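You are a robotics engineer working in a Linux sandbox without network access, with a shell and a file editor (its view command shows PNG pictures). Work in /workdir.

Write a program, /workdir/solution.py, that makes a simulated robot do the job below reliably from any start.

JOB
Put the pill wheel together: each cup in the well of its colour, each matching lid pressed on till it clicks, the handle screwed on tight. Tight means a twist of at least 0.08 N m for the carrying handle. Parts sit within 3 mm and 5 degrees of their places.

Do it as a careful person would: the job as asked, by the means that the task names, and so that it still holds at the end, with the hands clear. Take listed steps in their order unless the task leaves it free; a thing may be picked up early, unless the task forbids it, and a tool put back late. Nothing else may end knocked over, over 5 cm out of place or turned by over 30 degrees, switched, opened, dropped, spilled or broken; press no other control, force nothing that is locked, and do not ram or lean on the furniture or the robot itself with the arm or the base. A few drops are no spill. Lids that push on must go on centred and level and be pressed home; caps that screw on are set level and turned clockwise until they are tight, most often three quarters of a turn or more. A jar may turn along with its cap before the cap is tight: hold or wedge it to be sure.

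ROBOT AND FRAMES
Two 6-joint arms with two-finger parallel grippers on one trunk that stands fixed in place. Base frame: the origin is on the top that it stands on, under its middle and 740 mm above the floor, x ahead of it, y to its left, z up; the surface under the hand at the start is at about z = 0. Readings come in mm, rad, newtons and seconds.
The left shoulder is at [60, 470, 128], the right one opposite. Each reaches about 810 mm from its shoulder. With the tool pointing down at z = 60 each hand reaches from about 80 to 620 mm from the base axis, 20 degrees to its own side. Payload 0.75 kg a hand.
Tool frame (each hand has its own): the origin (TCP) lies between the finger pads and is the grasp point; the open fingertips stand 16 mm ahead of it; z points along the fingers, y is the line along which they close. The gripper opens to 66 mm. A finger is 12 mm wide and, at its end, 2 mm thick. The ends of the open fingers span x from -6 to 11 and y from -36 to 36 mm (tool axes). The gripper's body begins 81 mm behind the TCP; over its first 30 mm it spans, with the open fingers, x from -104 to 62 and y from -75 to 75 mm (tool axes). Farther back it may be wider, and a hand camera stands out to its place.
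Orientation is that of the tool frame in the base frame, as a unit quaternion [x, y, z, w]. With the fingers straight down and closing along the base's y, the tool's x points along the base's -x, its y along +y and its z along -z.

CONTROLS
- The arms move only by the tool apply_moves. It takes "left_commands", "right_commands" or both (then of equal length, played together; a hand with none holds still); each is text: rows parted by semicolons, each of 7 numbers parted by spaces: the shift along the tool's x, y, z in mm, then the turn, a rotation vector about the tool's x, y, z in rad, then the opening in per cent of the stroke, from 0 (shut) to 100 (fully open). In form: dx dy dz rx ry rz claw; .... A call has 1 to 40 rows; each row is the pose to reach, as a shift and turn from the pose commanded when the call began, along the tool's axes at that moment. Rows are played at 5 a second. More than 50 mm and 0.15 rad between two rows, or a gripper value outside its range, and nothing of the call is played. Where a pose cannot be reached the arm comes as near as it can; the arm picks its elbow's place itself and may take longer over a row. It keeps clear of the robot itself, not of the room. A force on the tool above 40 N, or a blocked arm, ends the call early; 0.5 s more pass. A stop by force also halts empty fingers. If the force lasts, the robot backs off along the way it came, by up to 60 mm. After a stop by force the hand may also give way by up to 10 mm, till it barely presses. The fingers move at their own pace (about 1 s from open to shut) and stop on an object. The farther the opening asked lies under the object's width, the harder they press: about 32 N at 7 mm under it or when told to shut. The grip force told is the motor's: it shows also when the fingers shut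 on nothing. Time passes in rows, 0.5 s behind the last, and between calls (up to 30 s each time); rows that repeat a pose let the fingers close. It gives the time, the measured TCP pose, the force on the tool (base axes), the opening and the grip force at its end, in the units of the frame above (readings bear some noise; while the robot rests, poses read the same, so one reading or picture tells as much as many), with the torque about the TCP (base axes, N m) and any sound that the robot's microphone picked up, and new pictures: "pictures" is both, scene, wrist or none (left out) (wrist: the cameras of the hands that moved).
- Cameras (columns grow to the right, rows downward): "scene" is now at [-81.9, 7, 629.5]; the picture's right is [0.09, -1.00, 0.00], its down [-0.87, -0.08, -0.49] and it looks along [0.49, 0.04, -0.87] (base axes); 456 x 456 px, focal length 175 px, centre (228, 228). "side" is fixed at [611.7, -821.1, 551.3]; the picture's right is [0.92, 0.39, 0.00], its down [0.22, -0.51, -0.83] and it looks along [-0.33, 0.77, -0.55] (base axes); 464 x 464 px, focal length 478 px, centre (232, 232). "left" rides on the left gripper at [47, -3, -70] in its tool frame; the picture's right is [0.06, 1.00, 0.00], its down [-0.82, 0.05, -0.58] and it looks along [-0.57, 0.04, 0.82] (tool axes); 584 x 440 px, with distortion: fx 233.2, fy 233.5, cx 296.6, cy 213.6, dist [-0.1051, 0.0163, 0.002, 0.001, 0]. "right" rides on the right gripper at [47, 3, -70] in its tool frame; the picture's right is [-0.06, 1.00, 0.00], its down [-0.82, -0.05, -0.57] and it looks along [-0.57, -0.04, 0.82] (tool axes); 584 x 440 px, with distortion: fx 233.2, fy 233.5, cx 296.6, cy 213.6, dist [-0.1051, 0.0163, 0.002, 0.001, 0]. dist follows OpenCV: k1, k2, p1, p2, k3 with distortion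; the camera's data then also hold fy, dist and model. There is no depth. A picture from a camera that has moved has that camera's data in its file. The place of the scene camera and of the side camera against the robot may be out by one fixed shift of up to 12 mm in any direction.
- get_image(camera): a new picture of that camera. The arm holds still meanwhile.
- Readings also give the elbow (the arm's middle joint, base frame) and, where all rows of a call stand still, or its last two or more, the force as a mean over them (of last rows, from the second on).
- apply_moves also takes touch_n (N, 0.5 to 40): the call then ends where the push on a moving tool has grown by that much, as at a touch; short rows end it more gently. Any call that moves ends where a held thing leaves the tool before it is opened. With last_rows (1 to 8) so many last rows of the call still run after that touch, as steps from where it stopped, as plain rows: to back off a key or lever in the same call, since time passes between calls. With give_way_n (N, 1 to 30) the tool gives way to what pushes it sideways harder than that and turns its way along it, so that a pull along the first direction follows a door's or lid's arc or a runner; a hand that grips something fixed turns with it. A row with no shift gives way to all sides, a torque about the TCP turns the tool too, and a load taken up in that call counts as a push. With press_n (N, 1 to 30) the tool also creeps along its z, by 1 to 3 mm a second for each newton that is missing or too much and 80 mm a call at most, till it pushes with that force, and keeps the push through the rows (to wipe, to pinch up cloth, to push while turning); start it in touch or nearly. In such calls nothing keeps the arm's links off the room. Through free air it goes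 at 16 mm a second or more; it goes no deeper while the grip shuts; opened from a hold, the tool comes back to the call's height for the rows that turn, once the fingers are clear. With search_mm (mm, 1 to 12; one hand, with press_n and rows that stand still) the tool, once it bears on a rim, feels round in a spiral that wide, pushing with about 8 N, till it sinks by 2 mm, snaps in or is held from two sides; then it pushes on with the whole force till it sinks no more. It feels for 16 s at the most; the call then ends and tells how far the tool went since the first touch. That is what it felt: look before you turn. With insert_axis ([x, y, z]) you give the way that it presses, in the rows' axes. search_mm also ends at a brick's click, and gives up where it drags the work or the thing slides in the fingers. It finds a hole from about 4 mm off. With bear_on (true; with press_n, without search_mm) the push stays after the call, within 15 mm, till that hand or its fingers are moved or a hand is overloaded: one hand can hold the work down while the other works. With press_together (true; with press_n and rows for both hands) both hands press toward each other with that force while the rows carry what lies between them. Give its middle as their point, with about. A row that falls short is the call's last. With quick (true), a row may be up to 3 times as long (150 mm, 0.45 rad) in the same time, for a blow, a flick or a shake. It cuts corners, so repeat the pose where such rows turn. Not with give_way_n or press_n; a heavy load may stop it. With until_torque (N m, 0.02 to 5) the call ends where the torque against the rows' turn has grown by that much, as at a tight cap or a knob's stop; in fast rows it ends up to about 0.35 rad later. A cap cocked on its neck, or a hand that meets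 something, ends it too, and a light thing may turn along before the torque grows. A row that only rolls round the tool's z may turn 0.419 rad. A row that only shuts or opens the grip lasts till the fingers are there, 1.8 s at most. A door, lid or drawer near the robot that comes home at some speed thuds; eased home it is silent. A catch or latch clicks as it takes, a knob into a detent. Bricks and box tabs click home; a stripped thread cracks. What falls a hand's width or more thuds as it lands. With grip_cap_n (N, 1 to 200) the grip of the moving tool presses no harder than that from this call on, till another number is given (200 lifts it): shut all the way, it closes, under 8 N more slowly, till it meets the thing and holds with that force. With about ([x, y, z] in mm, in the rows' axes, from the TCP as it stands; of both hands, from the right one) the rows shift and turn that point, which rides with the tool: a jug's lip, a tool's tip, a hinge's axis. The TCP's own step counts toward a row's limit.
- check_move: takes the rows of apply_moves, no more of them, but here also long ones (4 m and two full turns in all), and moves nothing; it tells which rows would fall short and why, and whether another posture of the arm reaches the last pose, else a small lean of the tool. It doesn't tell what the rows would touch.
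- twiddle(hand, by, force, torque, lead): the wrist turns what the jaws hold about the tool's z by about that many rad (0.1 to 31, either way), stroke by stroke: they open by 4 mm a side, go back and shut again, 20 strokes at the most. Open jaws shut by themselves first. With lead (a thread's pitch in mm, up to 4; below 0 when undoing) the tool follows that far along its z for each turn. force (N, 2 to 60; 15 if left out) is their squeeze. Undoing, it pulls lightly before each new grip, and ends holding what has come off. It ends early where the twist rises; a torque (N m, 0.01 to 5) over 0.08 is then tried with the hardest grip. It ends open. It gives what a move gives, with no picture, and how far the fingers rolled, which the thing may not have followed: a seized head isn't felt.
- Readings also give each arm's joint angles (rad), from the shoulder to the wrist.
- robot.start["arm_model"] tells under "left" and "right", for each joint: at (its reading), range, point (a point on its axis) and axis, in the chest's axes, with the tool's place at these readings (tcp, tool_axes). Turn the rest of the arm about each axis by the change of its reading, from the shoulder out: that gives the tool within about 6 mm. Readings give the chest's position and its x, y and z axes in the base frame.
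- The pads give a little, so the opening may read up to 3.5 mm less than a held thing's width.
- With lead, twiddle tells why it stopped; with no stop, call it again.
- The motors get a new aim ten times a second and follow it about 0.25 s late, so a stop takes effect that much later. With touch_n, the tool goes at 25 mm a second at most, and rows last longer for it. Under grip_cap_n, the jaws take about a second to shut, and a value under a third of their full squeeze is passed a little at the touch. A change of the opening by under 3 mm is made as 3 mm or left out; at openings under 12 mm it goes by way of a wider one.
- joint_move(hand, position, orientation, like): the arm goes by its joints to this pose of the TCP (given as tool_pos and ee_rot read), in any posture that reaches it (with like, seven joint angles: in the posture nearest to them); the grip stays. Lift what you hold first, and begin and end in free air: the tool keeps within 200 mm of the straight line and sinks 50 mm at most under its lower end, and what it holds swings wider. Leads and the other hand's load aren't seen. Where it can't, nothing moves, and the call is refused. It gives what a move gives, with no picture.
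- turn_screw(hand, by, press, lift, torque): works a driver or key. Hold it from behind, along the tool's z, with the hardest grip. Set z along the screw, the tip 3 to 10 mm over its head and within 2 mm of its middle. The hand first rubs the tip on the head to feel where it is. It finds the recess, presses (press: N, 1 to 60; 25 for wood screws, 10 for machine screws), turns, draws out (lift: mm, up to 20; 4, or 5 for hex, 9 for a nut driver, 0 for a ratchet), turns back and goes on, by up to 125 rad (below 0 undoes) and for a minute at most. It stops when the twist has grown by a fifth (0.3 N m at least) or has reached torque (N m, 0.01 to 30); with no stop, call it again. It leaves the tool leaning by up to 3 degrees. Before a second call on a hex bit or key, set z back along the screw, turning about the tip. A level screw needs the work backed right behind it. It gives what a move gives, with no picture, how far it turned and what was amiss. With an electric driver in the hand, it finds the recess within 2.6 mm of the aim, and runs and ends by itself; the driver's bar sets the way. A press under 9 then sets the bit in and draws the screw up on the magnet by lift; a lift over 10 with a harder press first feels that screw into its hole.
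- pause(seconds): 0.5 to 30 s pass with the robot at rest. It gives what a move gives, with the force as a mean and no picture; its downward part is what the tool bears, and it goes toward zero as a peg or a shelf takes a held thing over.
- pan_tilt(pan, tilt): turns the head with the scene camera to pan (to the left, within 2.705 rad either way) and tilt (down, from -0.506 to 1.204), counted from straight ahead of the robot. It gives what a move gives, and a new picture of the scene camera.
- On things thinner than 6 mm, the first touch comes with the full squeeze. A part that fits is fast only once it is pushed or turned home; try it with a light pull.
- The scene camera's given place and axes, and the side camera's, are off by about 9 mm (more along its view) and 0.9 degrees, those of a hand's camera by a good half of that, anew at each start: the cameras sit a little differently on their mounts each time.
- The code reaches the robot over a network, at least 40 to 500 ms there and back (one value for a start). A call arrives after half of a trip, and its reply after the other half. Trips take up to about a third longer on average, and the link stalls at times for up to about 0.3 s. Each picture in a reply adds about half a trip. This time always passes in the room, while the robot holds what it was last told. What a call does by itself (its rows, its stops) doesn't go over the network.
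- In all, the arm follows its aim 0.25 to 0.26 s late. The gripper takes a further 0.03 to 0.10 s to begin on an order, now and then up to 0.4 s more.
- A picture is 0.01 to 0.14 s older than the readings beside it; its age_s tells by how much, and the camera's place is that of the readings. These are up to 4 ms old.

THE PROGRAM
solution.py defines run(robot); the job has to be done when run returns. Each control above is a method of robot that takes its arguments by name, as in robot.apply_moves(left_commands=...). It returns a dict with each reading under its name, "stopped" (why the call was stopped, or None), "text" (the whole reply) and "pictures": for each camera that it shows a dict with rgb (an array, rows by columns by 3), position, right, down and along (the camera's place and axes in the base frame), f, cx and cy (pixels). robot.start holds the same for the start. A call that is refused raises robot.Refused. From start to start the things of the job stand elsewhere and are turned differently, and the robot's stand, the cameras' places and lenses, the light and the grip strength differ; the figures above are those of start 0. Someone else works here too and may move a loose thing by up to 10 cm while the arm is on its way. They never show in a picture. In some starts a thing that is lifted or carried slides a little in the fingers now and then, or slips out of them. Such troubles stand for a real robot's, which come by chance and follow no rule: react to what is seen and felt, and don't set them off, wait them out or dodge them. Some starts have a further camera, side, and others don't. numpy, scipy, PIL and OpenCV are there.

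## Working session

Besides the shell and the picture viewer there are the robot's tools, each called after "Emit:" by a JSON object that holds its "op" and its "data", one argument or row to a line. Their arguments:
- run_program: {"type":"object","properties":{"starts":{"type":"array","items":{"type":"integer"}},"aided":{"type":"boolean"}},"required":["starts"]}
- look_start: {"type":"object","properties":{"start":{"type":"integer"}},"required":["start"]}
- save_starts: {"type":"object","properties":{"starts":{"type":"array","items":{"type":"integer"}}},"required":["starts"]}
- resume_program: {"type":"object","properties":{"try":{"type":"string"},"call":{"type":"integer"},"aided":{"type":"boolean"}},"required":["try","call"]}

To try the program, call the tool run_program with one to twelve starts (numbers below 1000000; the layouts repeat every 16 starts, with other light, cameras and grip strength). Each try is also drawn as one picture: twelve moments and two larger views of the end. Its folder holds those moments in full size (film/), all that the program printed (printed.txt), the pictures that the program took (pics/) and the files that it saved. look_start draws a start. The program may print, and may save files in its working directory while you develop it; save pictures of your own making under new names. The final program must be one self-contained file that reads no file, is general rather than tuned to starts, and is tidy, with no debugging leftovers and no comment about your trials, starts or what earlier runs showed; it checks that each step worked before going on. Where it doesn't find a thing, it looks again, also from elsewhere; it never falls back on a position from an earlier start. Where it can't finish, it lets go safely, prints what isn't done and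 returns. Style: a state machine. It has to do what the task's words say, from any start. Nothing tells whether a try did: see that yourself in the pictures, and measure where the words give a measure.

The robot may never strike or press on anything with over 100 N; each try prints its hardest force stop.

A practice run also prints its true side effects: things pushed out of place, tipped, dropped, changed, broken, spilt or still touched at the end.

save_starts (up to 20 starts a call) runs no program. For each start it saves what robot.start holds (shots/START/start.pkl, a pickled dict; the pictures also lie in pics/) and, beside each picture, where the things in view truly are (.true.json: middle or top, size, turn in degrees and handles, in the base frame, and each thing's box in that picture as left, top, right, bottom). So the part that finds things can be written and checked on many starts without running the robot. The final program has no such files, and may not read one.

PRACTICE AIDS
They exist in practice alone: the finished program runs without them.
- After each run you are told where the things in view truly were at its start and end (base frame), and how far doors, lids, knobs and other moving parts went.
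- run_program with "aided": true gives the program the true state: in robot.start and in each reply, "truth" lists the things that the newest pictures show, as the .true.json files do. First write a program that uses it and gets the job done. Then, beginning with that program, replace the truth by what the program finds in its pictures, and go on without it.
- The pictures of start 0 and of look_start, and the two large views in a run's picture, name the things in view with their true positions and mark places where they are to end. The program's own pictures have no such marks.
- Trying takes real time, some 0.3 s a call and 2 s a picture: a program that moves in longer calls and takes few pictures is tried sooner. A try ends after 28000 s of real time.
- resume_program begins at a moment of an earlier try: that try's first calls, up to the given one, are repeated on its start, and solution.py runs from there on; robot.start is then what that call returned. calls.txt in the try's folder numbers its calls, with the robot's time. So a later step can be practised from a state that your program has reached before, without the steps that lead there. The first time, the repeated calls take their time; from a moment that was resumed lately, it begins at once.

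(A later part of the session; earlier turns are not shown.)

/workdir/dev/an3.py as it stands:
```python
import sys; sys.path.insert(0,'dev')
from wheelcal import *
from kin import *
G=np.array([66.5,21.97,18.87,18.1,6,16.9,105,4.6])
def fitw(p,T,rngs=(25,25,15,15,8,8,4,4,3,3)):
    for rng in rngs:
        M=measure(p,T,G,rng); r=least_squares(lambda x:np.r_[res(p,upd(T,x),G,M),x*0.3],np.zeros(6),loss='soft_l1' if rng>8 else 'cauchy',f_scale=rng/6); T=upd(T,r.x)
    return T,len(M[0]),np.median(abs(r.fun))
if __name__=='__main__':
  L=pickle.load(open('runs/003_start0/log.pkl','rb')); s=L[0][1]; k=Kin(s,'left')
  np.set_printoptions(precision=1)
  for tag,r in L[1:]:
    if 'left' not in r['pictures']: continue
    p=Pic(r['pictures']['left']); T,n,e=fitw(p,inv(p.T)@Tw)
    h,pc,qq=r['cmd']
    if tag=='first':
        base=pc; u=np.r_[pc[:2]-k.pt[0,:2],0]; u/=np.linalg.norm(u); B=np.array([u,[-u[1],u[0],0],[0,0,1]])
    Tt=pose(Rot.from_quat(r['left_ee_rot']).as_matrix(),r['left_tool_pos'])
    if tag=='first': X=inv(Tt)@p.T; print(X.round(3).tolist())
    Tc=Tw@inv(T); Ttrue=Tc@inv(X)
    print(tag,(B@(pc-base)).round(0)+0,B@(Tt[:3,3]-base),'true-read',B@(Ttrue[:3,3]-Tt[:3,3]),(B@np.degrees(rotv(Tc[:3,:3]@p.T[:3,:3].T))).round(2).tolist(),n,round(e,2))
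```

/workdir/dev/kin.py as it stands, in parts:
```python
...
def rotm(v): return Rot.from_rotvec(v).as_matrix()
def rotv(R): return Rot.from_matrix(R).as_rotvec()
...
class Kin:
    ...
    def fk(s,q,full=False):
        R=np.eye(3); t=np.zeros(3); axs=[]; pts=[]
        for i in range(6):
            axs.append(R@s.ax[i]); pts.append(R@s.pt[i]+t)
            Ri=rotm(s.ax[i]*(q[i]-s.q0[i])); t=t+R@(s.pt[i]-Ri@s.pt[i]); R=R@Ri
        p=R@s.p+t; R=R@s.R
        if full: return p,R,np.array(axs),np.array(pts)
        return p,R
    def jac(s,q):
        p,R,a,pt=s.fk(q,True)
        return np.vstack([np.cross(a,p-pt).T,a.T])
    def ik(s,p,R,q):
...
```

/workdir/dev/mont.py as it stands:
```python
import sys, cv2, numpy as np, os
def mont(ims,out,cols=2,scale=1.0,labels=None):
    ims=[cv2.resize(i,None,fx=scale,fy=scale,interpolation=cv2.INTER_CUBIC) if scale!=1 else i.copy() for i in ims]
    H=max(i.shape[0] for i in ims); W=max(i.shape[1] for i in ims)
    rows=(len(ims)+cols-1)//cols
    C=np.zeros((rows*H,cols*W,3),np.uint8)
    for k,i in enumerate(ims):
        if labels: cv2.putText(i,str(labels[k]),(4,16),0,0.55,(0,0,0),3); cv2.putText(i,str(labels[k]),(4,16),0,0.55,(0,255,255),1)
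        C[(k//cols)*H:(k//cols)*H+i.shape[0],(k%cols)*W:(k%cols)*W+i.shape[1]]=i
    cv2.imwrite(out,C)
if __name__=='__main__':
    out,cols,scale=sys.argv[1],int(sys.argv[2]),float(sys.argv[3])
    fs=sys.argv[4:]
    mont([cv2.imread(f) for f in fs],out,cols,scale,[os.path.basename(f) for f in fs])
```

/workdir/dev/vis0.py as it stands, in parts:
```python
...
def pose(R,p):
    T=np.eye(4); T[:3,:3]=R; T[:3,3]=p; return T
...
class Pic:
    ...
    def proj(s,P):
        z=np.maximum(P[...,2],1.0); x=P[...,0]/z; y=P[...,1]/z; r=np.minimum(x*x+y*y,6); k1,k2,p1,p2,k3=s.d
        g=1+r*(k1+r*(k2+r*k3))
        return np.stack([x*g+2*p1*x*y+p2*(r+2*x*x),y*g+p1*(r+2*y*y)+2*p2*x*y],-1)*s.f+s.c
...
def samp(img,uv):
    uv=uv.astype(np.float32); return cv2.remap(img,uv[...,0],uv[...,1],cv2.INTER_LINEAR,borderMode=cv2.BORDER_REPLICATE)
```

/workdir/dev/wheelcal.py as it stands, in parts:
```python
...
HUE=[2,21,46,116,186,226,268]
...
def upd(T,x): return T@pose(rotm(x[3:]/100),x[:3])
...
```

```bash
cd /workdir && cat > dev/an4.py <<'EOF'
import sys; sys.path.insert(0,'dev')
from an3 import *
out={}
for f in sys.argv[1:]:
  L=pickle.load(open(f,'rb')); s=L[0][1]
  w=[t for t in s['truth'] if t['name']=='pill wheel'][0]
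  Tw=pose(rz(np.radians(w['yaw']-90)),w['centre'][:2]+[0])
  for h in ('left','right'):
    k=Kin(s,h); D=[]
    for tag,r in L[1:]:
        if h not in r['pictures']: continue
        p=Pic(r['pictures'][h])
        g=p.rgb[170:215,270:320].reshape(-1,3); hsv=cv2.cvtColor(p.rgb/255,cv2.COLOR_RGB2HSV)
        m=(hsv[...,1]<0.25)&(hsv[...,2]>0.35); wb=np.median(p.rgb[m]/p.rgb[m].mean(1)[:,None],axis=0); p.rgb/=wb
        hsv=cv2.cvtColor(p.rgb/255,cv2.COLOR_RGB2HSV)
        T=inv(p.T)@Tw; a=-np.arange(7)*2*np.pi/7; C=np.c_[66.5*np.cos(a),66.5*np.sin(a),12+0*a]
        uv=p.proj(app(T,C)); obs=[]
        for c in range(7):
            m=((abs((hsv[...,0]-HUE[c]+180)%360-180)<(9 if c<3 else 18))&(hsv[...,1]>0.3)&(hsv[...,2]>0.12)).astype(np.uint8)
            n,lab,st,cen=cv2.connectedComponentsWithStats(m); cen=st[:,:2]+st[:,2:4]/2
            ok=[i for i in range(1,n) if st[i,4]>80 and st[i,4]<0.62*st[i,2]*st[i,3] and np.linalg.norm(cen[i]-uv[c])<50]
            if ok: obs.append((c,cen[max(ok,key=lambda i:st[i,4])]))
        if len(obs)<3: print('few'); continue
        ii=[o[0] for o in obs]; oo=np.array([o[1] for o in obs])
        x=least_squares(lambda x:np.r_[(p.proj(app(upd(T,x),C[ii]))-oo).ravel(),x*0.3],np.zeros(6),loss='cauchy',f_scale=5).x
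        T,n,e=fitw(p,upd(T,x),(8,8,5,4,3,3))
        Tt=pose(Rot.from_quat(r[h+'_ee_rot']).as_matrix(),r[h+'_tool_pos'])
        q=np.array(r[h+'_joint angles'])[J]
        print(h,n,round(e,2),(inv(Tt)@p.T)[:3,3],end=' | ')
        if n>300 and e<0.3: D.append((q,Tt,p.T,T))
    print()
    out[f,h]=(s,Tw,D)
pickle.dump(out,open('dev/cal.pkl','wb'))
EOF
python3 dev/an4.py runs/004_start2/log.pkl runs/004_start15/log.pkl | cut -c1-400
cat > dev/an5.py <<'EOF'
import sys; sys.path.insert(0,'dev')
from an3 import *
out=pickle.load(open('dev/cal.pkl','rb'))
np.set_printoptions(precision=1,suppress=True,linewidth=200)
def grav(k,q):
    p,R,a,pt=k.fk(q,True)
    com=np.array([(pt[1]+pt[2])/2,(pt[2]+pt[3])/2,(pt[3]+pt[4])/2,(pt[4]+pt[5])/2,p+R@[0,0,-90]]); m=np.array([0.8,0.4,0.4,0.15,0.8])
    return np.array([sum(a[i]@np.cross(com[j]-pt[i],[0,0,-9.81*m[j]]) for j in range(max(i-1,0),5)) for i in range(6)])/1000
for (f,h),(s,Tw,D) in out.items():
    k=Kin(s,h); X=inv(D[0][1])@D[0][2]
    Q=[k.ik(Tt[:3,3],Tt[:3,:3],q) for q,Tt,Tc,T in D]; GT=[grav(k,q) for q in Q]
    def model(x,i,mode):
        q=Q[i]; dq=x[:6]/1000
        if 'g' in mode: dq=dq+x[15:21]/1000*GT[i]
        if 's' in mode: dq=dq+x[21:27]/1000*np.sign(GT[i])*np.array([0,0,0,1,1,1])
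        if 'k' in mode: dq=dq+x[27:33]/1000*q
        if 'e' in mode: dq=dq+x[33:39]/1000*np.sin(q)+x[39:45]/1000*np.cos(q)
        p,R=k.fk(q+dq); Tc=pose(R,p)@X@pose(rotm(x[9:12]/1000),x[6:9])
        W=Tw@pose(rz(x[14]/1000),[x[12],x[13],0])
        if 'b' in mode: W=W@pose(rotm([x[45]/1000,x[46]/1000,0]),[0,0,x[47]])@pose(np.eye(3),[x[48]*10,x[49]*10,0])
        E=inv(W)@Tc@D[i][3]
        return np.r_[E[:3,3],rotv(E[:3,:3])*200]
    print(f,h,len(D))
    sig=np.r_[[40]*6,[4]*3,[10]*3,0.4,0.4,6,[20]*6,[10]*6,[20]*6,[20]*12,10,10,3,0.5,0.5]
    for mode in ('','g','gs','gk','ge','gb','gskeb'):
        r=least_squares(lambda x:np.r_[np.concatenate([model(x,i,mode) for i in range(len(D))])/0.4,x/sig],np.zeros(50),loss='soft_l1',f_scale=2)
        e=r.fun[:6*len(D)].reshape(-1,6)*0.4; x=r.x
        print(' ',mode,np.sqrt((e**2).mean(0)).round(2).tolist(),'off',x[:6],'cam',x[6:12],'g',x[15:21] if mode=='g' else '', x[21:27] if mode=='gs' else '',x[27:33] if mode=='gk' else '')
EOF
python3 dev/an5.py
```

```text
left 508 0.13 [ 46.04  -2.09 -69.82] | left 470 0.17 [ 46.47  -2.09 -70.14] | left 712 0.2 [ 46.27  -1.55 -69.98] | left 776 0.2 [ 46.49  -2.36 -70.2 ] | left 722 0.24 [ 45.86  -1.84 -69.87] | left 849 0.23 [ 45.29  -2.03 -70.57] | left 639 0.16 [ 46.03  -1.85 -69.85] | left 818 0.26 [ 46.57  -2.13 -69.78] | left 896 0.24 [ 46.2   -2.73 -70.16] | left 594 0.16 [ 45.76  -2.12 -69.34] | left 752 0.2
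right 880 0.21 [ 46.4    3.04 -70.75] | right 870 0.2 [ 46.04   3.9  -71.02] | right 899 0.21 [ 46.22   3.5  -70.82] | right 710 0.17 [ 46.17   4.06 -71.01] | right 724 0.18 [ 46.13   3.44 -70.66] | right 762 0.22 [ 46.51   3.5  -71.07] | right 651 0.23 [ 46.58   3.69 -71.34] | right 653 0.22 [ 46.73   3.28 -70.98] | right 665 0.27 [ 46.43   3.57 -71.07] | right 498 0.16 [ 46.39   3.21 -71.04] | r
left 675 0.16 [ 45.58  -2.52 -69.85] | left 817 0.18 [ 45.57  -2.19 -70.36] | left 644 0.22 [ 45.98  -2.12 -70.21] | left 798 0.21 [ 46.61  -2.58 -69.96] | left 814 0.19 [ 46.07  -2.98 -69.6 ] | left 819 0.24 [ 46.    -1.82 -69.86] | left 914 0.2 [ 45.99  -2.07 -70.08] | left 843 0.22 [ 46.53  -2.19 -70.03] | left 779 0.18 [ 45.92  -2.58 -69.85] | left 647 0.15 [ 45.91  -1.79 -69.35] | left 789 0.
right 868 0.27 [ 46.33   2.7  -71.12] | right 797 0.18 [ 47.08   4.56 -71.03] | right 748 0.22 [ 46.84   3.12 -71.13] | right 784 0.23 [ 46.73   3.72 -71.63] | right 889 0.25 [ 46.91   4.13 -70.9 ] | right 874 0.29 [ 45.61   3.07 -71.42] | right 832 0.2 [ 46.82   3.92 -71.09] | right 839 0.2 [ 48.44   3.34 -71.54] | right 882 0.27 [ 46.7    4.26 -71.14] | right 555 0.17 [ 47.13   3.55 -70.97] | ri
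runs/004_start2/log.pkl left 21
   [0.68, 0.71, 0.35, 1.09, 0.65, 0.46] off [ 32.2   4.1   0.2 -39.8 -44.3 -18.9] cam [ -0.4  -0.9  -7.4 -10.3   0.5   1.9] g   
  g [0.73, 0.7, 0.37, 0.99, 0.62, 0.47] off [ 31.7   0.9 -23.5 -39.8 -45.3 -19.6] cam [ -0.5  -0.4  -8.1 -10.1   0.7   2.1] g [ 0.   0.6  6.3 -1.8 -9.2 -0. ]  
  gs [0.74, 0.69, 0.37, 0.99, 0.61, 0.45] off [ 31.7   1.2 -24.  -39.6 -45.8 -19.6] cam [ -0.5  -0.3  -8.3 -10.    0.7   2.1] g  [-0.   0.  -0.   0.6  0.1 -0.7] 
  gk [0.55, 0.5, 0.34, 0.94, 0.61, 0.42] off [ 21.4 -23.4 -44.9 -40.  -50.6 -18.7] cam [ -0.5  -1.9  -6.1 -10.4   0.8   2.1] g   [10.  -2.7 14.7  8.6 10.4 -0.1]
  ge [0.49, 0.5, 0.34, 0.95, 0.55, 0.4] off [ 12.5 -28.5 -22.5 -35.4 -45.6 -19.2] cam [ -0.5  -2.2  -5.6 -10.5   0.6   2.1] g   
  gb [0.67, 0.62, 0.27, 0.96, 0.61, 0.39] off [ 21.3  13.  -16.4 -40.7 -38.9 -19.1] cam [ -0.5   1.3 -10.1  -9.4   0.6   2. ] g   
  gskeb [0.48, 0.44, 0.3, 0.92, 0.49, 0.33] off [ -1.5 -14.2 -12.8 -43.9 -46.3 -19.9] cam [ -0.6  -0.9  -7.1 -10.    0.7   2.2] g   
runs/004_start2/log.pkl right 22
   [0.8, 0.77, 0.5, 0.65, 0.61, 0.57] off [-17.3  -4.6   5.4  50.5  -2.9 -14.1] cam [ -0.2  -4.2 -12.4  -0.6   2.2   0.5] g   
  g [0.75, 0.8, 0.44, 0.65, 0.63, 0.56] off [-17.4  -7.1  10.7  50.4  -2.9 -13.9] cam [ -0.2  -4.5 -11.9  -0.7   2.2   0.5] g [ 0.   0.2 -1.3  0.6  5.   0. ]  
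  gs [0.73, 0.81, 0.44, 0.66, 0.63, 0.52] off [-17.4  -6.3   8.8  50.3  -2.1 -14.7] cam [ -0.1  -4.4 -11.9  -0.7   2.3   0.5] g  [-0.  -0.  -0.  -0.1 -1.1  0.9] 
  gk [0.58, 0.45, 0.46, 0.59, 0.54, 0.41] off [-24.8 -10.4 -37.9  49.9   4.5 -12.6] cam [  0.   -5.  -10.9  -0.7   2.    0.4] g   [ 6.5 10.  11.5 14.9  1.6  0.8]
  ge [0.56, 0.44, 0.46, 0.59, 0.52, 0.39] off [-24.5  -8.5 -23.   40.9  -0.4 -13. ] cam [  0.1  -5.1 -10.8  -0.6   1.9   0.3] g   
  gb [0.59, 0.77, 0.42, 0.44, 0.52, 0.39] off [-20.3  -5.5  10.9  46.9   3.2 -13.5] cam [  0.2  -2.5 -13.6   0.9   1.2  -0.2] g   
  gskeb [0.39, 0.39, 0.4, 0.44, 0.49, 0.27] off [-25.5 -13.7 -11.6  37.6   2.8 -14. ] cam [  0.2  -4.1 -11.4   0.6   1.1  -0.4] g   
runs/004_start15/log.pkl left 21
   [0.6, 0.86, 0.46, 0.45, 0.76, 0.34] off [-11.7   3.6   6.6   3.6  14.6  -0.2] cam [ 0.4 -7.1  1.3 -1.  -0.6 -0.6] g   
  g [0.55, 0.82, 0.41, 0.43, 0.7, 0.34] off [-10.9   9.6  -6.5   2.7  15.    1.1] cam [ 0.5 -7.   1.3 -1.3 -0.5 -0.6] g [-0.  -0.4  2.  -4.4  1.6  0. ]  
  gs [0.57, 0.79, 0.42, 0.4, 0.68, 0.37] off [-10.8   9.7  -3.8   2.3  14.5   1.3] cam [ 0.4 -7.1  1.3 -1.3 -0.9 -0.9] g  [ 0.  -0.   0.   0.1  1.3  0.1] 
  gk [0.46, 0.43, 0.31, 0.42, 0.7, 0.28] off [-17.3  -6.8 -30.9   2.5   3.5   2.2] cam [ 0.5 -7.7  2.4 -1.  -0.2 -0.5] g   [ 6.  -0.2 12.1 11.4 11.9  0.8]
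  ge [0.41, 0.34, 0.26, 0.38, 0.68, 0.3] off [-20.1 -17.4  -3.   17.    1.8   1. ] cam [ 0.5 -7.8  2.5 -0.8 -0.6 -0.7] g   
  gb [0.56, 0.85, 0.34, 0.43, 0.67, 0.32] off [-6.  11.4 -3.2  3.5 17.1  2. ] cam [ 0.6 -6.5  0.6 -1.2 -0.7 -0.9] g   
  gskeb [0.38, 0.31, 0.25, 0.38, 0.6, 0.25] off [-14.8 -13.3  -6.3  12.1  -4.    1.7] cam [ 0.6 -7.6  2.2 -0.9 -0.8 -0.9] g   
runs/004_start15/log.pkl right 22
   [0.71, 0.96, 0.46, 0.84, 0.74, 0.38] off [ 11.8   1.3   0.6  -1.  -31.6 -15.2] cam [-6.7 -7.4  8.3  0.1  5.5  4.5] g   
  g [0.72, 0.87, 0.4, 0.82, 0.77, 0.37] off [ 12.5   4.2 -26.3  -1.1 -30.2 -15.2] cam [-6.8 -7.5  8.5  0.3  5.8  4.7] g [ 0.  -0.1  5.5  0.2 -1.9 -0.1]  
  gs [0.77, 0.81, 0.42, 0.79, 0.76, 0.36] off [ 12.5   4.6 -25.5  -1.  -29.8 -15.5] cam [-6.9 -7.5  8.4  0.5  5.7  4.7] g  [-0.  -0.  -0.   0.4 -1.4 -0.6] 
  gk [0.48, 0.68, 0.51, 0.83, 0.74, 0.32] off [  4.7  -4.2 -50.5  -1.1 -36.  -14.7] cam [-6.9 -8.6  9.9  0.7  5.7  4.7] g   [ 6.9 11.1 11.  16.4  8.1  0.6]
  ge [0.44, 0.67, 0.51, 0.85, 0.79, 0.25] off [ 27.4 -20.7 -33.1 -16.2 -23.7 -16.2] cam [-6.9 -8.8 10.3  0.8  5.5  4.5] g   
  gb [0.64, 0.71, 0.36, 0.71, 0.61, 0.35] off [  3.8  11.3 -16.5  -5.2 -27.6 -17.4] cam [-6.5 -6.6  7.3  1.1  5.1  4. ] g   
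  gskeb [0.35, 0.41, 0.42, 0.61, 0.65, 0.25] off [  6.4  -9.1 -43.3 -18.  -22.3 -17.4] cam [-6.6 -7.9  9.   1.4  4.8  3.8] g   
```

```bash
cd /workdir && cat > dev/an5.py <<'EOF'
import sys; sys.path.insert(0,'dev')
from an3 import *
out=pickle.load(open('dev/cal.pkl','rb'))
np.set_printoptions(precision=2,suppress=True,linewidth=200)
XS={}
for (f,h),(s,Tw,D) in out.items():
    k=Kin(s,h); Xs=np.array([inv(d[1])@d[2] for d in D]); X=pose(Rot.from_matrix(Xs[:,:3,:3]).mean().as_matrix(),Xs[:,:3,3].mean(0))
    Q=[k.ik((Tc@inv(X))[:3,3],(Tc@inv(X))[:3,:3],q) for q,Tt,Tc,T in D]
    def model(x,i):
        q=Q[i]; dq=x[:6]/1000
        p,R=k.fk(q+dq); Tc=pose(R,p)@X@pose(rotm(x[9:12]/1000),x[6:9])
        W=Tw@pose(rz(x[14]/1000),[x[12],x[13],x[16]])
        T=D[i][3].copy(); T[:3,3]*=1+x[15]/1000
        E=inv(W)@Tc@T
        return np.r_[E[:3,3],rotv(E[:3,:3])*200]
    sig=np.r_[[40]*6,[6]*3,[10]*3,0.4,0.4,6,20,2]
    r=least_squares(lambda x:np.r_[np.concatenate([model(x,i) for i in range(len(D))])/0.4,x/sig],np.zeros(17),loss='soft_l1',f_scale=2)
    e=r.fun[:6*len(D)].reshape(-1,6)*0.4; x=r.x
    XT=X@pose(rotm(x[9:12]/1000),x[6:9])
    print(f,h,np.sqrt((e**2).mean(0)),'off',x[:6],'scale',x[15],'z',x[16],'\n X',X[:3,3],rotv(X[:3,:3]),'Xtrue',XT[:3,3],x[9:12])
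    XS[f,h]=XT
pickle.dump(XS,open('dev/xs.pkl','wb'))
ims=[]
for f,h in XS:
    L=pickle.load(open(f,'rb')); p=Pic(L[0][1]['pictures'][h]); X=XS[f,h]
    im=cv2.resize(p.rgb[:,:,::-1].astype(np.uint8),None,fx=4,fy=4,interpolation=cv2.INTER_CUBIC)
    for P in [(x,y,16) for x in (-6,0,6) for y in (-33,33)]:
        uv=p.proj(app(inv(X),np.array(P,float))); cv2.circle(im,tuple(((uv+0.5)*4-0.5).round().astype(int)),3,(0,0,255),-1)
    ims.append(im[130*4:240*4,180*4:410*4])
mont(ims,'dev/a.png',2)
EOF
python3 dev/an5.py
```

```text
runs/004_start2/log.pkl left [0.17 0.38 0.29 0.88 0.5  0.16] off [ 32.31   2.14  -3.53 -37.9  -38.03 -20.25] scale -6.5282063165596504 z 3.7621361432064213 
 X [ 46.19  -2.2  -70.1 ] [-0.49 -0.46  1.46] Xtrue [ 50.5   -2.87 -75.62] [-8.56  0.53  1.95]
runs/004_start2/log.pkl right [0.46 0.39 0.4  0.51 0.46 0.23] off [-15.79  -4.93  -2.84  51.12   5.76 -13.03] scale -9.124520164645334 z 5.671478545344283 
 X [ 46.35   3.58 -70.95] [-0.47 -0.5   1.57] Xtrue [ 56.27   3.57 -79.39] [ 2.51  0.38 -0.6 ]
runs/004_start15/log.pkl left [0.33 0.32 0.44 0.53 0.59 0.25] off [-10.39   4.78   4.33   1.96  15.49  -3.13] scale -6.343436597672005 z 2.0764420962933623 
 X [ 45.98  -2.27 -70.01] [-0.49 -0.46  1.46] Xtrue [ 50.29  -2.47 -64.97] [-3.75  3.27  2.53]
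runs/004_start15/log.pkl right [0.35 0.3  0.59 0.83 0.67 0.17] off [ 11.67  -1.25  -4.52  -2.7  -25.11 -14.62] scale -4.1511413635716625 z 4.838701414681167 
 X [ 46.68   3.52 -71.32] [-0.47 -0.5   1.57] Xtrue [ 47.77  -4.12 -61.44] [-0.62  4.7   3.18]
```

View /workdir/dev/a.png

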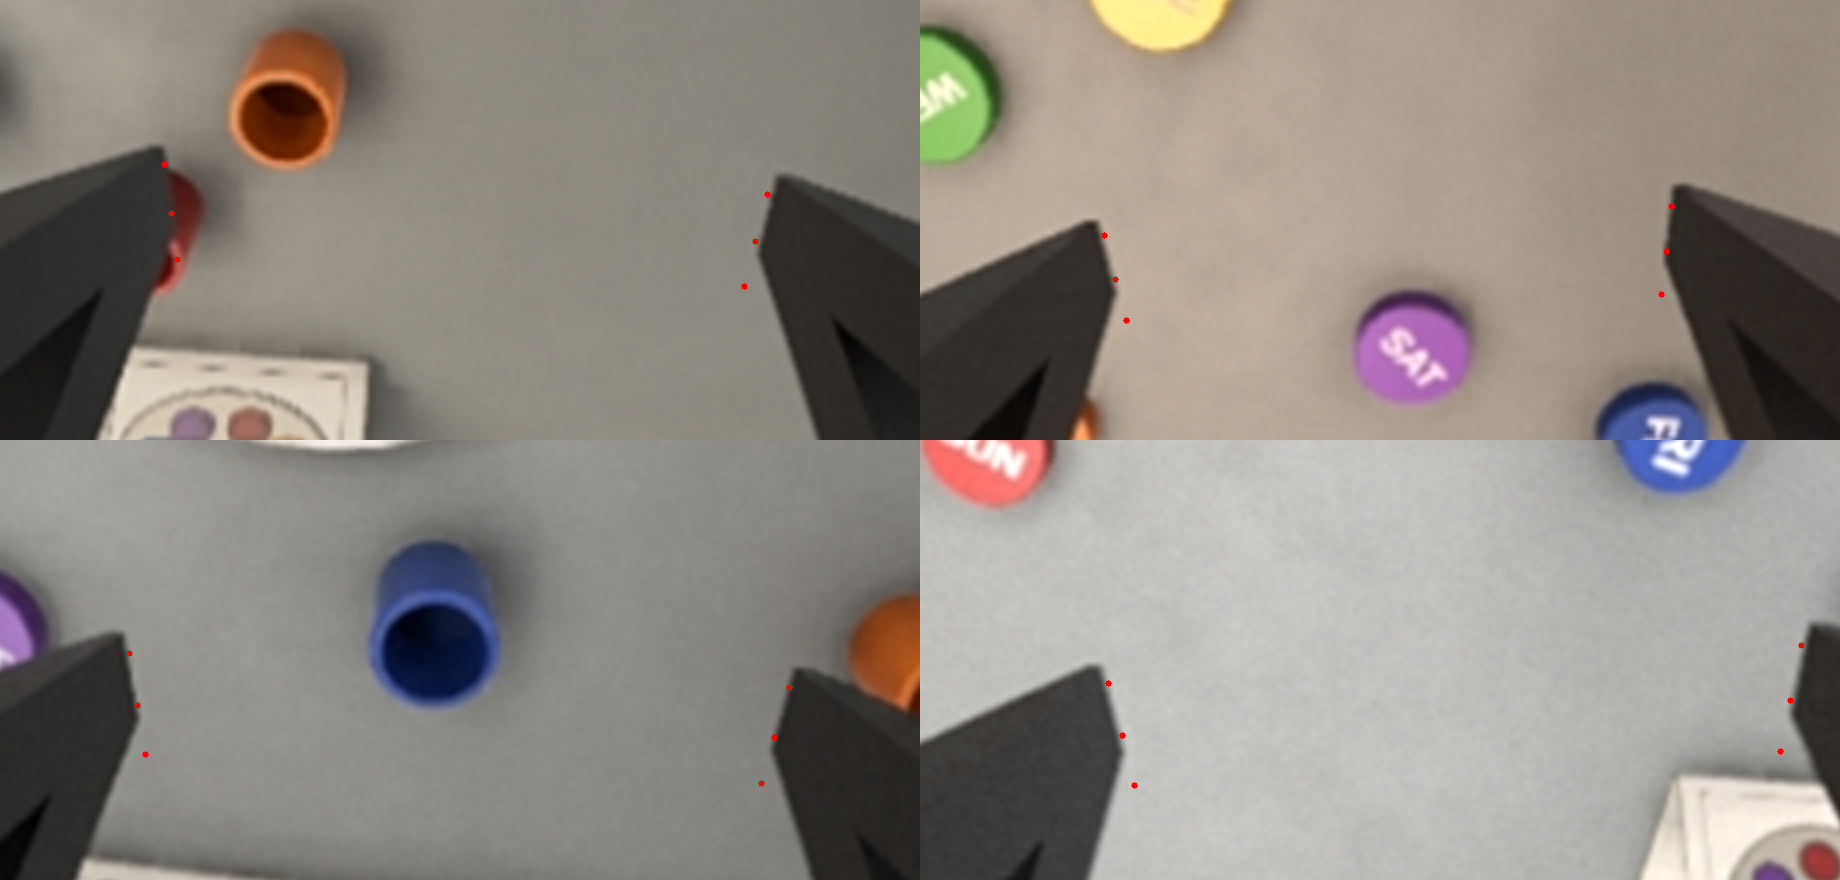

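```bash
cd /workdir && { cat dev/kin.py; cat <<'EOF'
import pickle
LOG=[]
def run(robot):
    s=robot.start; LOG.append(('start',s))
    K={h:Kin(s,h) for h in ('left','right')}
    cmd={}
    def rec(tag,h,r):
        r['cmd']=(h,cmd[h][0],Rot.from_matrix(cmd[h][1]).as_quat()); LOG.append((tag,r)); return r
    def jm(h,q,tag='jm'):
        p,R=K[h].fk(q); qq=Rot.from_matrix(R).as_quat()
        r=robot.joint_move(hand=h,position=p.tolist(),orientation=qq.tolist(),like=[q[0],q[1],0,q[2],q[3],q[4],q[5]])
        cmd[h]=(p,R); return rec(tag,h,r)
    def rows(tag,h,poses,claw,**kw):
        p0,R0=cmd[h]
        txt=';'.join(' '.join('%.5f'%v for v in [*(R0.T@(p-p0)),*rotv(R0.T@R),claw]) for p,R in poses)
        r=robot.apply_moves(**{h+'_commands':txt},**kw); cmd[h]=poses[-1]; return rec(tag,h,r)
    park=np.array([0.1,-0.3,1.8,0,1.5,0])
    jm('right',park)
    h='left'; k=K[h]
    def Q(p):
        a=np.arctan2(p[1]-470,p[0]-60); R=rotm([0,0,a])@np.diag([-1.,1,-1])
        return k.ik(np.array(p,float),R,[1,0.5,1,0,1.5,0])
    P=np.array([300,-5,0.])
    jm(h,Q(P+[0,0,120]))
    for c in (100,80,60,40,20,0): rows('claw',h,[cmd[h]]*2,c,pictures='wrist')
    rows('down',h,[k.fk(Q(P+[0,0,z])) for z in np.linspace(110,40,8)],0,pictures='wrist')
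    for z in (30,25,20,15): rows('down',h,[k.fk(Q(P+[0,0,z]))],0)
    q=Q(P+[0,0,15]); kp=np.array([20,36,50,20,20,5.])
    Jm=k.jac(q); dq=Jm[2]/1000*-1/kp
    print(dq)
    for F in (1,2,4,6,8,10,13,16,19,22,25,28):
        r=rows('F%d'%F,h,[k.fk(q+dq*F)]*2,0,pictures='wrist' if F in(4,10,19,28) else 'none')
        if r['stopped']: print(r['text']); break
    else:
        rec('pause',h,robot.pause(seconds=2))
        rows('back',h,[k.fk(q+dq*F) for F in np.arange(26,-1,-2)],0)
    rows('up',h,[(cmd[h][0]+[0,0,z],cmd[h][1]) for z in (20,40,60,80)],0)
    jm(h,Q(P+[0,0,100]))
    rows('touch',h,[k.fk(Q(P+[0,0,z])) for z in np.linspace(95,-40,28)],0,touch_n=4)
    rows('stay',h,[cmd[h]]*2,0)
    for F in (8,15,25,25):
        r=rows('press%d'%F,h,[cmd[h]]*15,0,press_n=F,pictures='wrist')
        print([l for l in r['text'].split('\n') if not l.startswith(('left_','right_','chest','head','t:'))])
    rows('stay',h,[cmd[h]]*2,0)
    rows('up',h,[(cmd[h][0]+[0,0,z],cmd[h][1]) for z in (20,40,60,80)],0)
    pickle.dump(LOG,open('log.pkl','wb'))
EOF
} > solution.py
cat > dev/an6.py <<'EOF'
import sys; sys.path.insert(0,'dev')
from kin import *
import pickle
np.set_printoptions(precision=1,suppress=True,linewidth=200)
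L=pickle.load(open(sys.argv[1],'rb')); s=L[0][1]; k=Kin(s,'left')
for tag,r in L[2:]:
    h,p,qq=r['cmd']; q=np.array(r[h+'_joint angles'])[J]; qc=k.ik(p,Rot.from_quat(qq).as_matrix(),q)
    u=np.r_[np.array([300,-5])-k.pt[0,:2],0]; u/=np.linalg.norm(u); B=np.array([u,[-u[1],u[0],0],[0,0,1]])
    print(tag,r['t'],B@(p-[300,-5,0]),B@(np.array(r[h+'_tool_pos'])-[300,-5,0]),np.degrees(q[1]+q[2]+q[4]-np.pi).round(1),(1000*(q-qc)).round(0).astype(int)[[0,1,2,4]],B@np.array(r[h+'_contact_force']),r['stopped'],r[h+'_gripper_width'])
EOF
```

```text
(no output)
```

Emit:
{"op": "run_program", "data": {
  "starts": [0]
}}

```text
start 0: the program ran to its end; ended at 44 s after 26 calls; force stops 1, the hardest at 52 N; side effects: none; picture: runs/005_start0/film.png
truly, at the start (base frame, mm): pill wheel middle [326.0, -21.0, 11.0], turned 100.0 degrees; pill cup middle [188.0, 183.0, 20.0], turned -118.0 degrees; pill cup middle [310.0, 187.0, 20.0], turned -37.0 degrees; pill cup middle [361.0, 253.0, 20.0], turned 29.0 degrees; pill cup middle [239.0, 414.0, 20.0], turned 25.0 degrees; pill cup middle [303.0, 379.0, 20.0], turned 116.0 degrees; pill cup middle [188.0, 265.0, 20.0], turned -61.0 degrees; pill cup middle [516.0, 275.0, 20.0], turned -74.0 degrees; pill cup lid middle [579.0, -352.0, 7.0], turned 150.0 degrees; pill cup lid middle [144.0, -125.0, 7.0], turned -174.0 degrees; pill cup lid middle [127.0, -333.0, 7.0], turned -3.0 degrees; pill cup lid middle [187.0, -256.0, 7.0], turned -150.0 degrees; pill cup lid middle [555.0, -250.0, 7.0], turned 178.0 degrees; pill cup lid middle [487.0, -164.0, 7.0], turned -168.0 degrees; pill cup lid middle [118.0, -194.0, 7.0], turned -10.0 degrees; carrying handle middle [366.0, -295.0, 16.0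], turned -96.0 degrees
truly, at the end (base frame, mm): pill wheel middle [326.0, -22.0, 11.0], turned 100.0 degrees; pill cup middle [188.0, 183.0, 20.0], turned -118.0 degrees; pill cup middle [310.0, 187.0, 20.0], turned -37.0 degrees; pill cup middle [361.0, 253.0, 20.0], turned 29.0 degrees; pill cup middle [239.0, 414.0, 20.0], turned 25.0 degrees; pill cup middle [303.0, 379.0, 20.0], turned 116.0 degrees; pill cup middle [188.0, 265.0, 20.0], turned -61.0 degrees; pill cup middle [516.0, 275.0, 20.0], turned -74.0 degrees; pill cup lid middle [579.0, -352.0, 7.0], turned 150.0 degrees; pill cup lid middle [144.0, -125.0, 7.0], turned -174.0 degrees; pill cup lid middle [127.0, -333.0, 7.0], turned -3.0 degrees; pill cup lid middle [187.0, -256.0, 7.0], turned -150.0 degrees; pill cup lid middle [555.0, -250.0, 7.0], turned 178.0 degrees; pill cup lid middle [487.0, -164.0, 7.0], turned -168.0 degrees; pill cup lid middle [118.0, -194.0, 7.0], turned -10.0 degrees; carrying handle middle [366.0, -295.0, 16.0], turned -96.0 degrees
[ 0.00000000e+00  1.47830239e-02  5.70007181e-03 -2.70734024e-06
 -5.11041515e-06  1.20120224e-08]
t: 19.1
left_tool_pos: [300.6, -3.4, 26.8]
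left_ee_rot: [0.523, 0.853, 0.0, 0.001]
left_contact_force: [0.6, -0.9, 2.7]
left_torque: [0.08, 0.02, 0.0]
left_gripper_width: 0.0
left_gripper_force: 0.1
left_joint angles: [1.101, 0.726, 0.0, 1.138, -0.002, 1.278, 0.002]
left_elbow: [169.9, 253.1, 313.1]
right_tool_pos: [356.7, -440.1, 248.5]
right_ee_rot: [-0.049, 0.997, 0.003, 0.056]
right_contact_force: [1.2, -0.2, 1.3]
right_torque: [0.02, 0.1, 0.0]
right_gripper_width: 66.1
right_gripper_force: 0.0
right_joint angles: [0.101, -0.274, 0.0, 1.798, 0.0, 1.506, 0.002]
right_elbow: [36.0, -471.9, 433.0]
left joints allow a turn about the tool's z of: [2.967, -2.967]
chest position: [-0.0, 0.0, 128.0]
chest axes: [[1.0, 0.0, 0.0], [0.0, 1.0, 0.0], [0.0, 0.0, 1.0]]
head pan, tilt: [0.089, 1.054]
stops so far: 1, the hardest at 52 N
stopped in row 2 (left hand): the force on the tool passed its limit at 52 N (the readings are from after the stop); the commanded pose is now the measured one
["left joints allow a turn about the tool's z of: [2.967, -2.967]", 'stops so far: 1, the hardest at 52 N']
["left joints allow a turn about the tool's z of: [2.967, -2.967]", 'stops so far: 1, the hardest at 52 N']
["left joints allow a turn about the tool's z of: [2.967, -2.967]", 'stops so far: 1, the hardest at 52 N']
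["left joints allow a turn about the tool's z of: [2.967, -2.967]", 'stops so far: 1, the hardest at 52 N']
```

```bash
cd /workdir && python3 dev/an6.py runs/005_start0/log.pkl
```

```text
jm 3.1 [ -0.  -0. 120.] [ -3.7   0.9 114.2] 1.1 [-2  0 18  0] [-6.2 -0.  -1.4] None 66.1
claw 4.2 [ -0.  -0. 120.] [ -1.7   0.9 113.8] 1.0 [-2  8  6  2] [-3.3  0.6  0. ] None 66.1
claw 5.4 [ -0.  -0. 120.] [ -1.2   0.9 113.4] 0.8 [-2  8  7 -3] [2.1 0.3 2.6] None 52.8
claw 6.7 [ -0.  -0. 120.] [ -1.6   1.  113.9] 1.0 [0 8 6 2] [-3.6  0.4 -0.3] None 39.9
claw 7.9 [ -0.  -0. 120.] [ -1.6  -0.1 114. ] 0.9 [0 8 4 2] [-0.6 -0.3  1.3] None 25.9
claw 9.2 [ -0.  -0. 120.] [ -1.   -0.  113.9] 0.8 [ 0  8  6 -2] [1.5 0.4 0.9] None 12.9
claw 10.4 [ -0.  -0. 120.] [ -0.9   0.6 113.8] 0.8 [ 0  8  6 -2] [-4.1 -0.4 -1.1] None 0.0
down 12.7 [-0.  0. 40.] [-1.4  0.4 38.2] 0.6 [ 0  5 -4  8] [ 0.7 -0.   1.5] None 0.0
down 13.6 [-0. -0. 30.] [-0.9  0.6 28.4] 0.7 [ 0  8 -6 10] [0.6 1.  2. ] None 0.0
down 14.4 [-0. -0. 25.] [-1.1  0.2 26.3] 0.6 [ 0  2 -8 15] [-0.7  0.2 15.7] None 0.0
down 15.2 [-0. -0. 20.] [-1.1  0.2 26.3] 0.4 [ 0 -8 -7 21] [-3.5 -0.3 18.5] None 0.0
down 16.1 [-0. -0. 15.] [-1.2  0.3 26.3] 0.1 [  0 -17  -8  26] [-7.5  0.1 22.4] None 0.0
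F1 17.1 [-3.4  0.   5.6] [-1.1  0.2 26.3] 0.1 [  0 -32 -14  26] [-8.9  0.1 24.9] None 0.0
F2 18.1 [-7.   0.  -3.8] [-1.1  0.2 26.3] 0.0 [  0 -49 -16  23] [-6.3  0.7 38.6] None 0.0
F4 19.1 [-14.7   0.  -22.3] [-1.2  1.3 26.8] 0.0 [ -2 -78 -27  23] [1.1 0.1 2.7] stopped in row 2 (left hand): the force on the tool passed its limit at 52 N (the readings are from after the stop); the commanded pose is now the measured one 0.0
up 20.6 [-14.7   0.   57.7] [-10.1   1.4  87.2] 1.7 [ -2 -47 -19  13] [ 0.9  0.4 -1.7] None 0.0
jm 21.5 [ -0.  -0. 100.] [-2.7  1.4 93.9] 0.9 [-2  3 15 -3] [-7.6  0.4 -1.2] None 0.0
touch 25.5 [ -0.  -0. -40.] [-2.3  1.2 26.4] 0.8 [ -2 -95 -58 166] [-1.9  0.5 -0.3] stopped in row 17 (left hand): the force on the tool changed by as much as was asked; the commanded pose now lies on the row's line, as far along as the tool got 0.0
stay 26.5 [ -0.  -0. -40.] [-4.6  0.3 26.7] 1.3 [ -2 -95 -59 176] [-5.3  0.4  0. ] None 0.0
press8 30.1 [ -0.  -0. -40.] [-2.5  0.1 26.5] 0.7 [ -2 -95 -56 162] [-0.9  0.1  7.9] None 0.0
press15 33.8 [ -0.  -0. -40.] [-2.5  0.1 26.4] 0.5 [ -2 -98 -51 157] [-4.3  0.5 16.2] None 0.0
press25 37.4 [ -0.  -0. -40.] [-2.5  0.  26.4] 0.0 [  -2 -103  -40  143] [-12.1   0.7  25.9] None 0.0
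press25 41.1 [ -0.  -0. -40.] [-2.3  0.1 26.4] 0.0 [  -2 -103  -40  143] [-12.7   0.3  26.5] None 0.0
stay 42.1 [ -0.  -0. -40.] [-2.3  0.1 26.4] 0.0 [  -2 -103  -40  143] [-11.8  -0.1  25.4] None 0.0
up 43.5 [-0. -0. 40.] [-6.1  0.4 60.2] 3.4 [ -2   5 -76 129] [ 0.7 -0.7 -2.9] None 0.0
```

```bash
cd /workdir && python3 -c "
import sys; sys.path.insert(0,'dev')
import pickle, cv2, numpy as np
from mont import mont
L=pickle.load(open('runs/005_start0/log.pkl','rb'))
ims=[]
for tag,r in [x for x in L if x[0]=='claw'][0:4:3]:
    im=r['pictures']['left']['rgb'][:,:,::-1]
    im=(255*(im/255.)**0.55).astype(np.uint8)[140:440,0:330]
    im=cv2.resize(im,None,fx=2.8,fy=2.8,interpolation=cv2.INTER_CUBIC)
    for u in range(0,330,20):
        cv2.putText(im,str(u),(int(u*2.8),12),0,0.4,(0,0,255),1)
        for v in range(140,440,20): cv2.circle(im,(int(u*2.8+1),int((v-140)*2.8+1)),1,(0,255,255),-1)
    for v in range(140,440,20): cv2.putText(im,str(v),(0,int((v-140)*2.8)),0,0.4,(0,0,255),1)
    ims.append(im)
mont(ims,'dev/a.png',2)
"
```

```text
(no output)
```

View /workdir/dev/a.png

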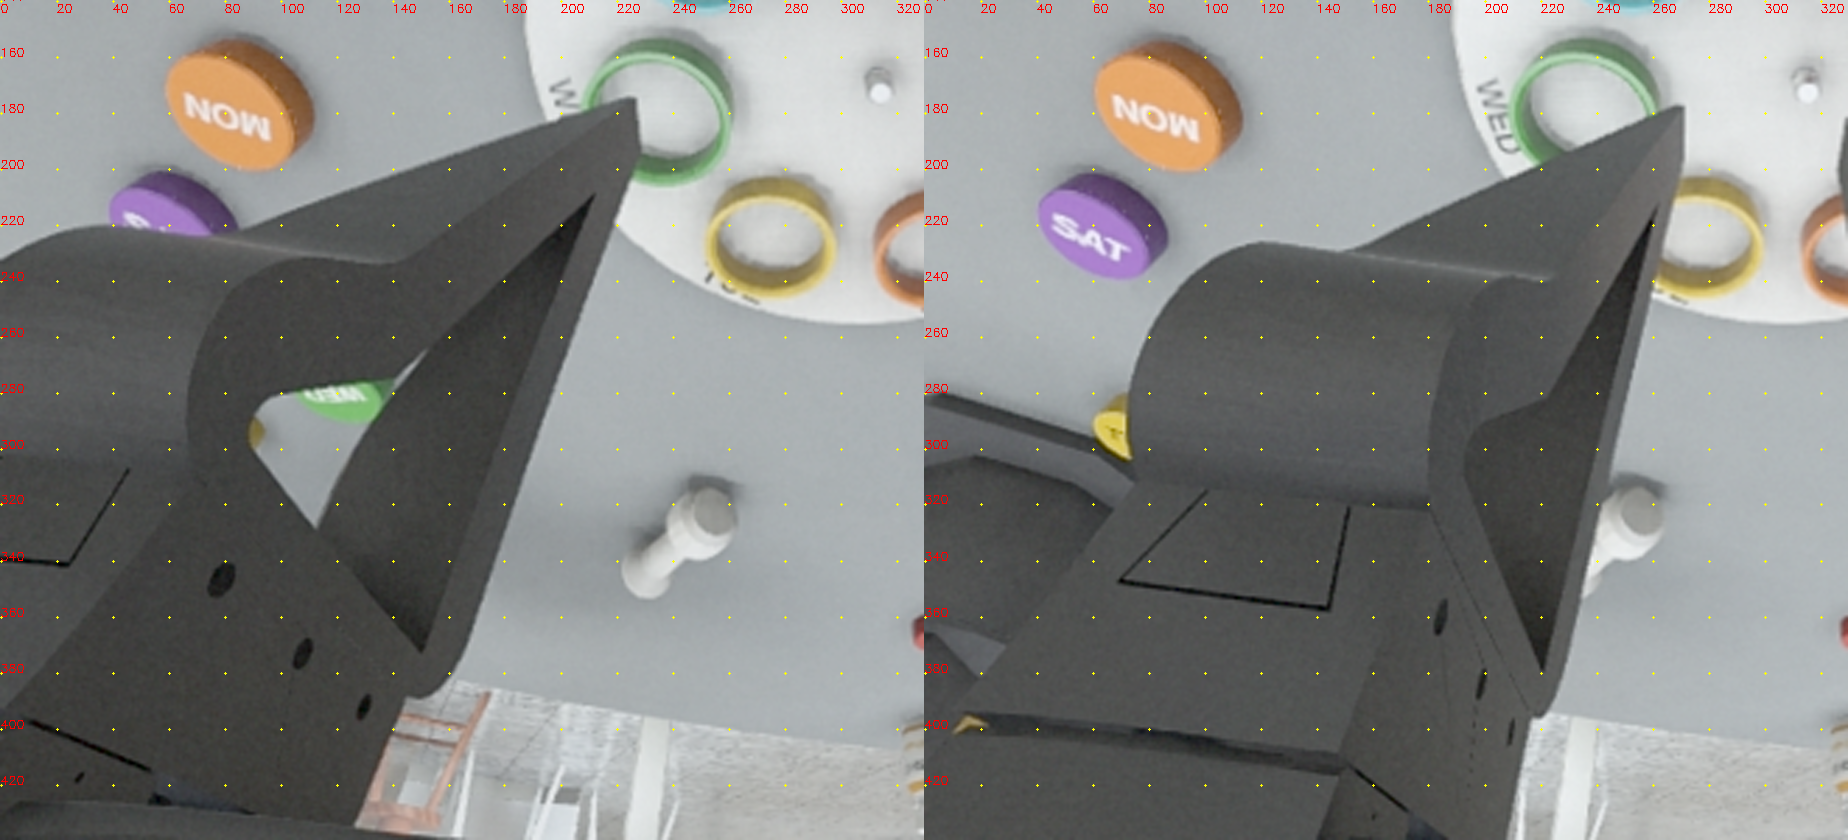

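```bash
cd /workdir && cat > dev/fing.py <<'EOF'
import sys; sys.path.insert(0,'dev')
from an3 import *
np.set_printoptions(precision=2,suppress=True,linewidth=200)
XS=pickle.load(open('dev/xs.pkl','rb'))
XN={'left':pose(rotm([-0.49,-0.46,1.46]),[46.1,-2.2,-70.1])}
L=pickle.load(open('runs/005_start0/log.pkl','rb'))
r0=L[2][1] if 0 else [r for t,r in L if t=='claw'][0]
X0=inv(pose(Rot.from_quat(r0['left_ee_rot']).as_matrix(),r0['left_tool_pos']))@Pic(r0['pictures']['left']).T
# rough triangulation from hand-picked points
p=Pic(r0['pictures']['left'])
def tri(a,b):
    f=lambda P: np.r_[p.proj(app(inv(X0),P+[0,-33.05,0]))-a,p.proj(app(inv(X0),P+[0,-12.95,0]))-b]
    r=least_squares(f,[0,0,0.]); return r.x,r.fun
for n,a,b in [('A',(226,174.5),(271,177)),('B',(228,193),(271,197)),('C',(164,377),(225,385)),('E',(88,222),(152,229)),('K',(30,220),(122,226)),('K2',(143,233),(223,239)),('hole',(211,209),(261,213)),('base',(67,308),(181,321)),('low',(128,434),(212,440))]: print(n,*tri(a,b))
views=[(Pic(r['pictures']['left']),r['left_gripper_width'],0) for t,r in L if t=='claw'][:5]; Xs=[X0]
for (f,h),X in XS.items():
    LL=pickle.load(open(f,'rb')); Xs.append(X)
    for t,r in [x for x in LL if h in x[1]['pictures']][:6]: views.append((Pic(r['pictures'][h]),r[h+'_gripper_width'],len(Xs)-1))
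V=np.array([[24,14,-30],[7.5,1.5,16],[7.5,0,16],[-1.5,0,16],[-25,0,-45.]])
V[0]=tri((88,222),(152,229))[0]*[1,-1,1];V[2]=tri((226,174.5),(271,177))[0]*[1,-1,1];V[1]=V[2]+[0,1.5,0];V[3]=tri((228,193),(271,197))[0]*[1,-1,1];V[4]=tri((164,377),(225,385))[0]*[1,-1,1]
E=[(0,1,np.linspace(0.3,0.95,20)),(2,3,np.linspace(0.2,0.8,8)),(3,4,np.linspace(0.04,0.7,20))]
def P3(V,w,d=0): return np.vstack([(V[a]+(t[:,None]+d)*(V[b]-V[a])+[0,w/2,0])*[1,s,1] for s in(-1,1) for a,b,t in E])
def meas(p,w,X,V,rng):
    uv=p.proj(app(inv(X),P3(V,w))); t=p.proj(app(inv(X),P3(V,w,0.01)))-uv; n=np.c_[t[:,1],-t[:,0]]; n/=np.linalg.norm(n,axis=1)[:,None]; n[len(n)//2:]*=-1
    s=np.arange(-rng-3,rng+3.01,0.5); f=samp(p.rgb,uv[:,None]+n[:,None]*s[None,:,None]).mean(2)
    g=f[:,7:-5]-f[:,5:-7]; j=g.argmax(1); I=np.arange(len(j)); w=f[I[:,None],j[:,None]+np.arange(2,11)]; dd=np.maximum(w[:,1:]-w[:,:-1],0)**2
    off=s[j+6]+(dd*(np.arange(8)-3.5)*0.5).sum(1)/(dd.sum(1)+1e-9)
    return uv+n*off[:,None],n,g[I,j]>8
cams=np.zeros((len(Xs),6)); V0=V.copy()
def XX(i,c): return pose(rotm(c[3:]/1000)@Xs[i][:3,:3],Xs[i][:3,3]+c[:3])
for rng in (12,8,5,3,3):
    Ms=[meas(p,w,XX(i,cams[i]),V,rng) for p,w,i in views]
    def f(x):
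        v=x[:15].reshape(5,3); c=x[15:].reshape(-1,6)
        o=[((p.proj(app(inv(XX(i,c[i])),P3(v,w)))-M[0])*M[1]).sum(1)*M[2]/0.3 for (p,w,i),M in zip(views,Ms)]
        return np.concatenate(o+[(c[0]/[4,4,4,8,8,8])*5,(c[1:]/[.4,.4,3,2,2,2]).ravel()*5,100*np.array([v[2,2]-16,v[3,2]-16,v[1,2]-16,v[1,0]-v[2,0],v[2,1]-v[3,1],v[4,1]-v[3,1],v[0,2]-V0[0,2],v[4,2]-V0[4,2]])])
    r=least_squares(f,np.r_[V.ravel(),cams.ravel()],loss='soft_l1'); V=r.x[:15].reshape(5,3); cams=r.x[15:].reshape(-1,6)
print(V,cams,np.median(abs(r.fun))*0.3,sep='\n')
for h in ('left','right'):
    Xl=[]
    for i in range(16):
        s=pickle.load(open(f'shots/{i}/start.pkl','rb')); Xl.append(inv(pose(Rot.from_quat(s[h+'_ee_rot']).as_matrix(),s[h+'_tool_pos']))@Pic(s['pictures'][h]).T)
    Xl=np.array(Xl); print(h,Xl[:,:3,3].mean(0),Xl[:,:3,3].std(0),Rot.from_matrix(Xl[:,:3,:3]).as_rotvec().std(0)*1000)
EOF
python3 dev/fing.py
```

```text
A [-0.28  1.97 23.26] [-0.01  0.23  0.01 -0.23]
B [-9.82  2.03 22.59] [-0.04  1.    0.05 -1.  ]
C [-38.98  -7.26 -44.59] [-0.15  1.46  0.09 -1.45]
E [  5.19 -27.24 -21.81] [-0.1   1.74  0.09 -1.68]
K [ 19.79 -19.72 -39.05] [-0.02  0.42  0.02 -0.39]
K2 [  8.82  -4.85 -28.73] [-0.05  0.83  0.04 -0.81]
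hole [-7.2  -0.41  5.49] [-0.04  0.83  0.04 -0.82]
base [ 11.61  -5.58 -51.49] [-0.09  0.84  0.06 -0.8 ]
low [-25.08  -4.9  -61.22] [ 0.1  -0.92 -0.07  0.94]
[[ 18.01  11.53 -21.81]
 [  8.18   1.7   16.  ]
 [  8.18   0.22  16.  ]
 [ -1.93   0.22  16.  ]
 [-21.24   5.01 -44.59]]
[[  8.24  -2.34  -9.5    6.9   14.13 -18.65]
 [  0.03  -0.24  -0.2   -1.06  -0.27   6.59]
 [ -0.27   0.86  -0.28  -0.04   0.75  10.92]
 [  0.04  -0.13  -0.39  -1.52  -0.17  -0.14]
 [  0.     0.6    0.13   3.48  -0.18   5.97]]
0.08714327368267646
left [ 46.01  -2.13 -70.12] [0.13 0.19 0.15] [1.17 1.23 0.94]
right [ 46.5    3.54 -71.16] [0.46 0.16 0.79] [1.34 1.52 1.02]
```

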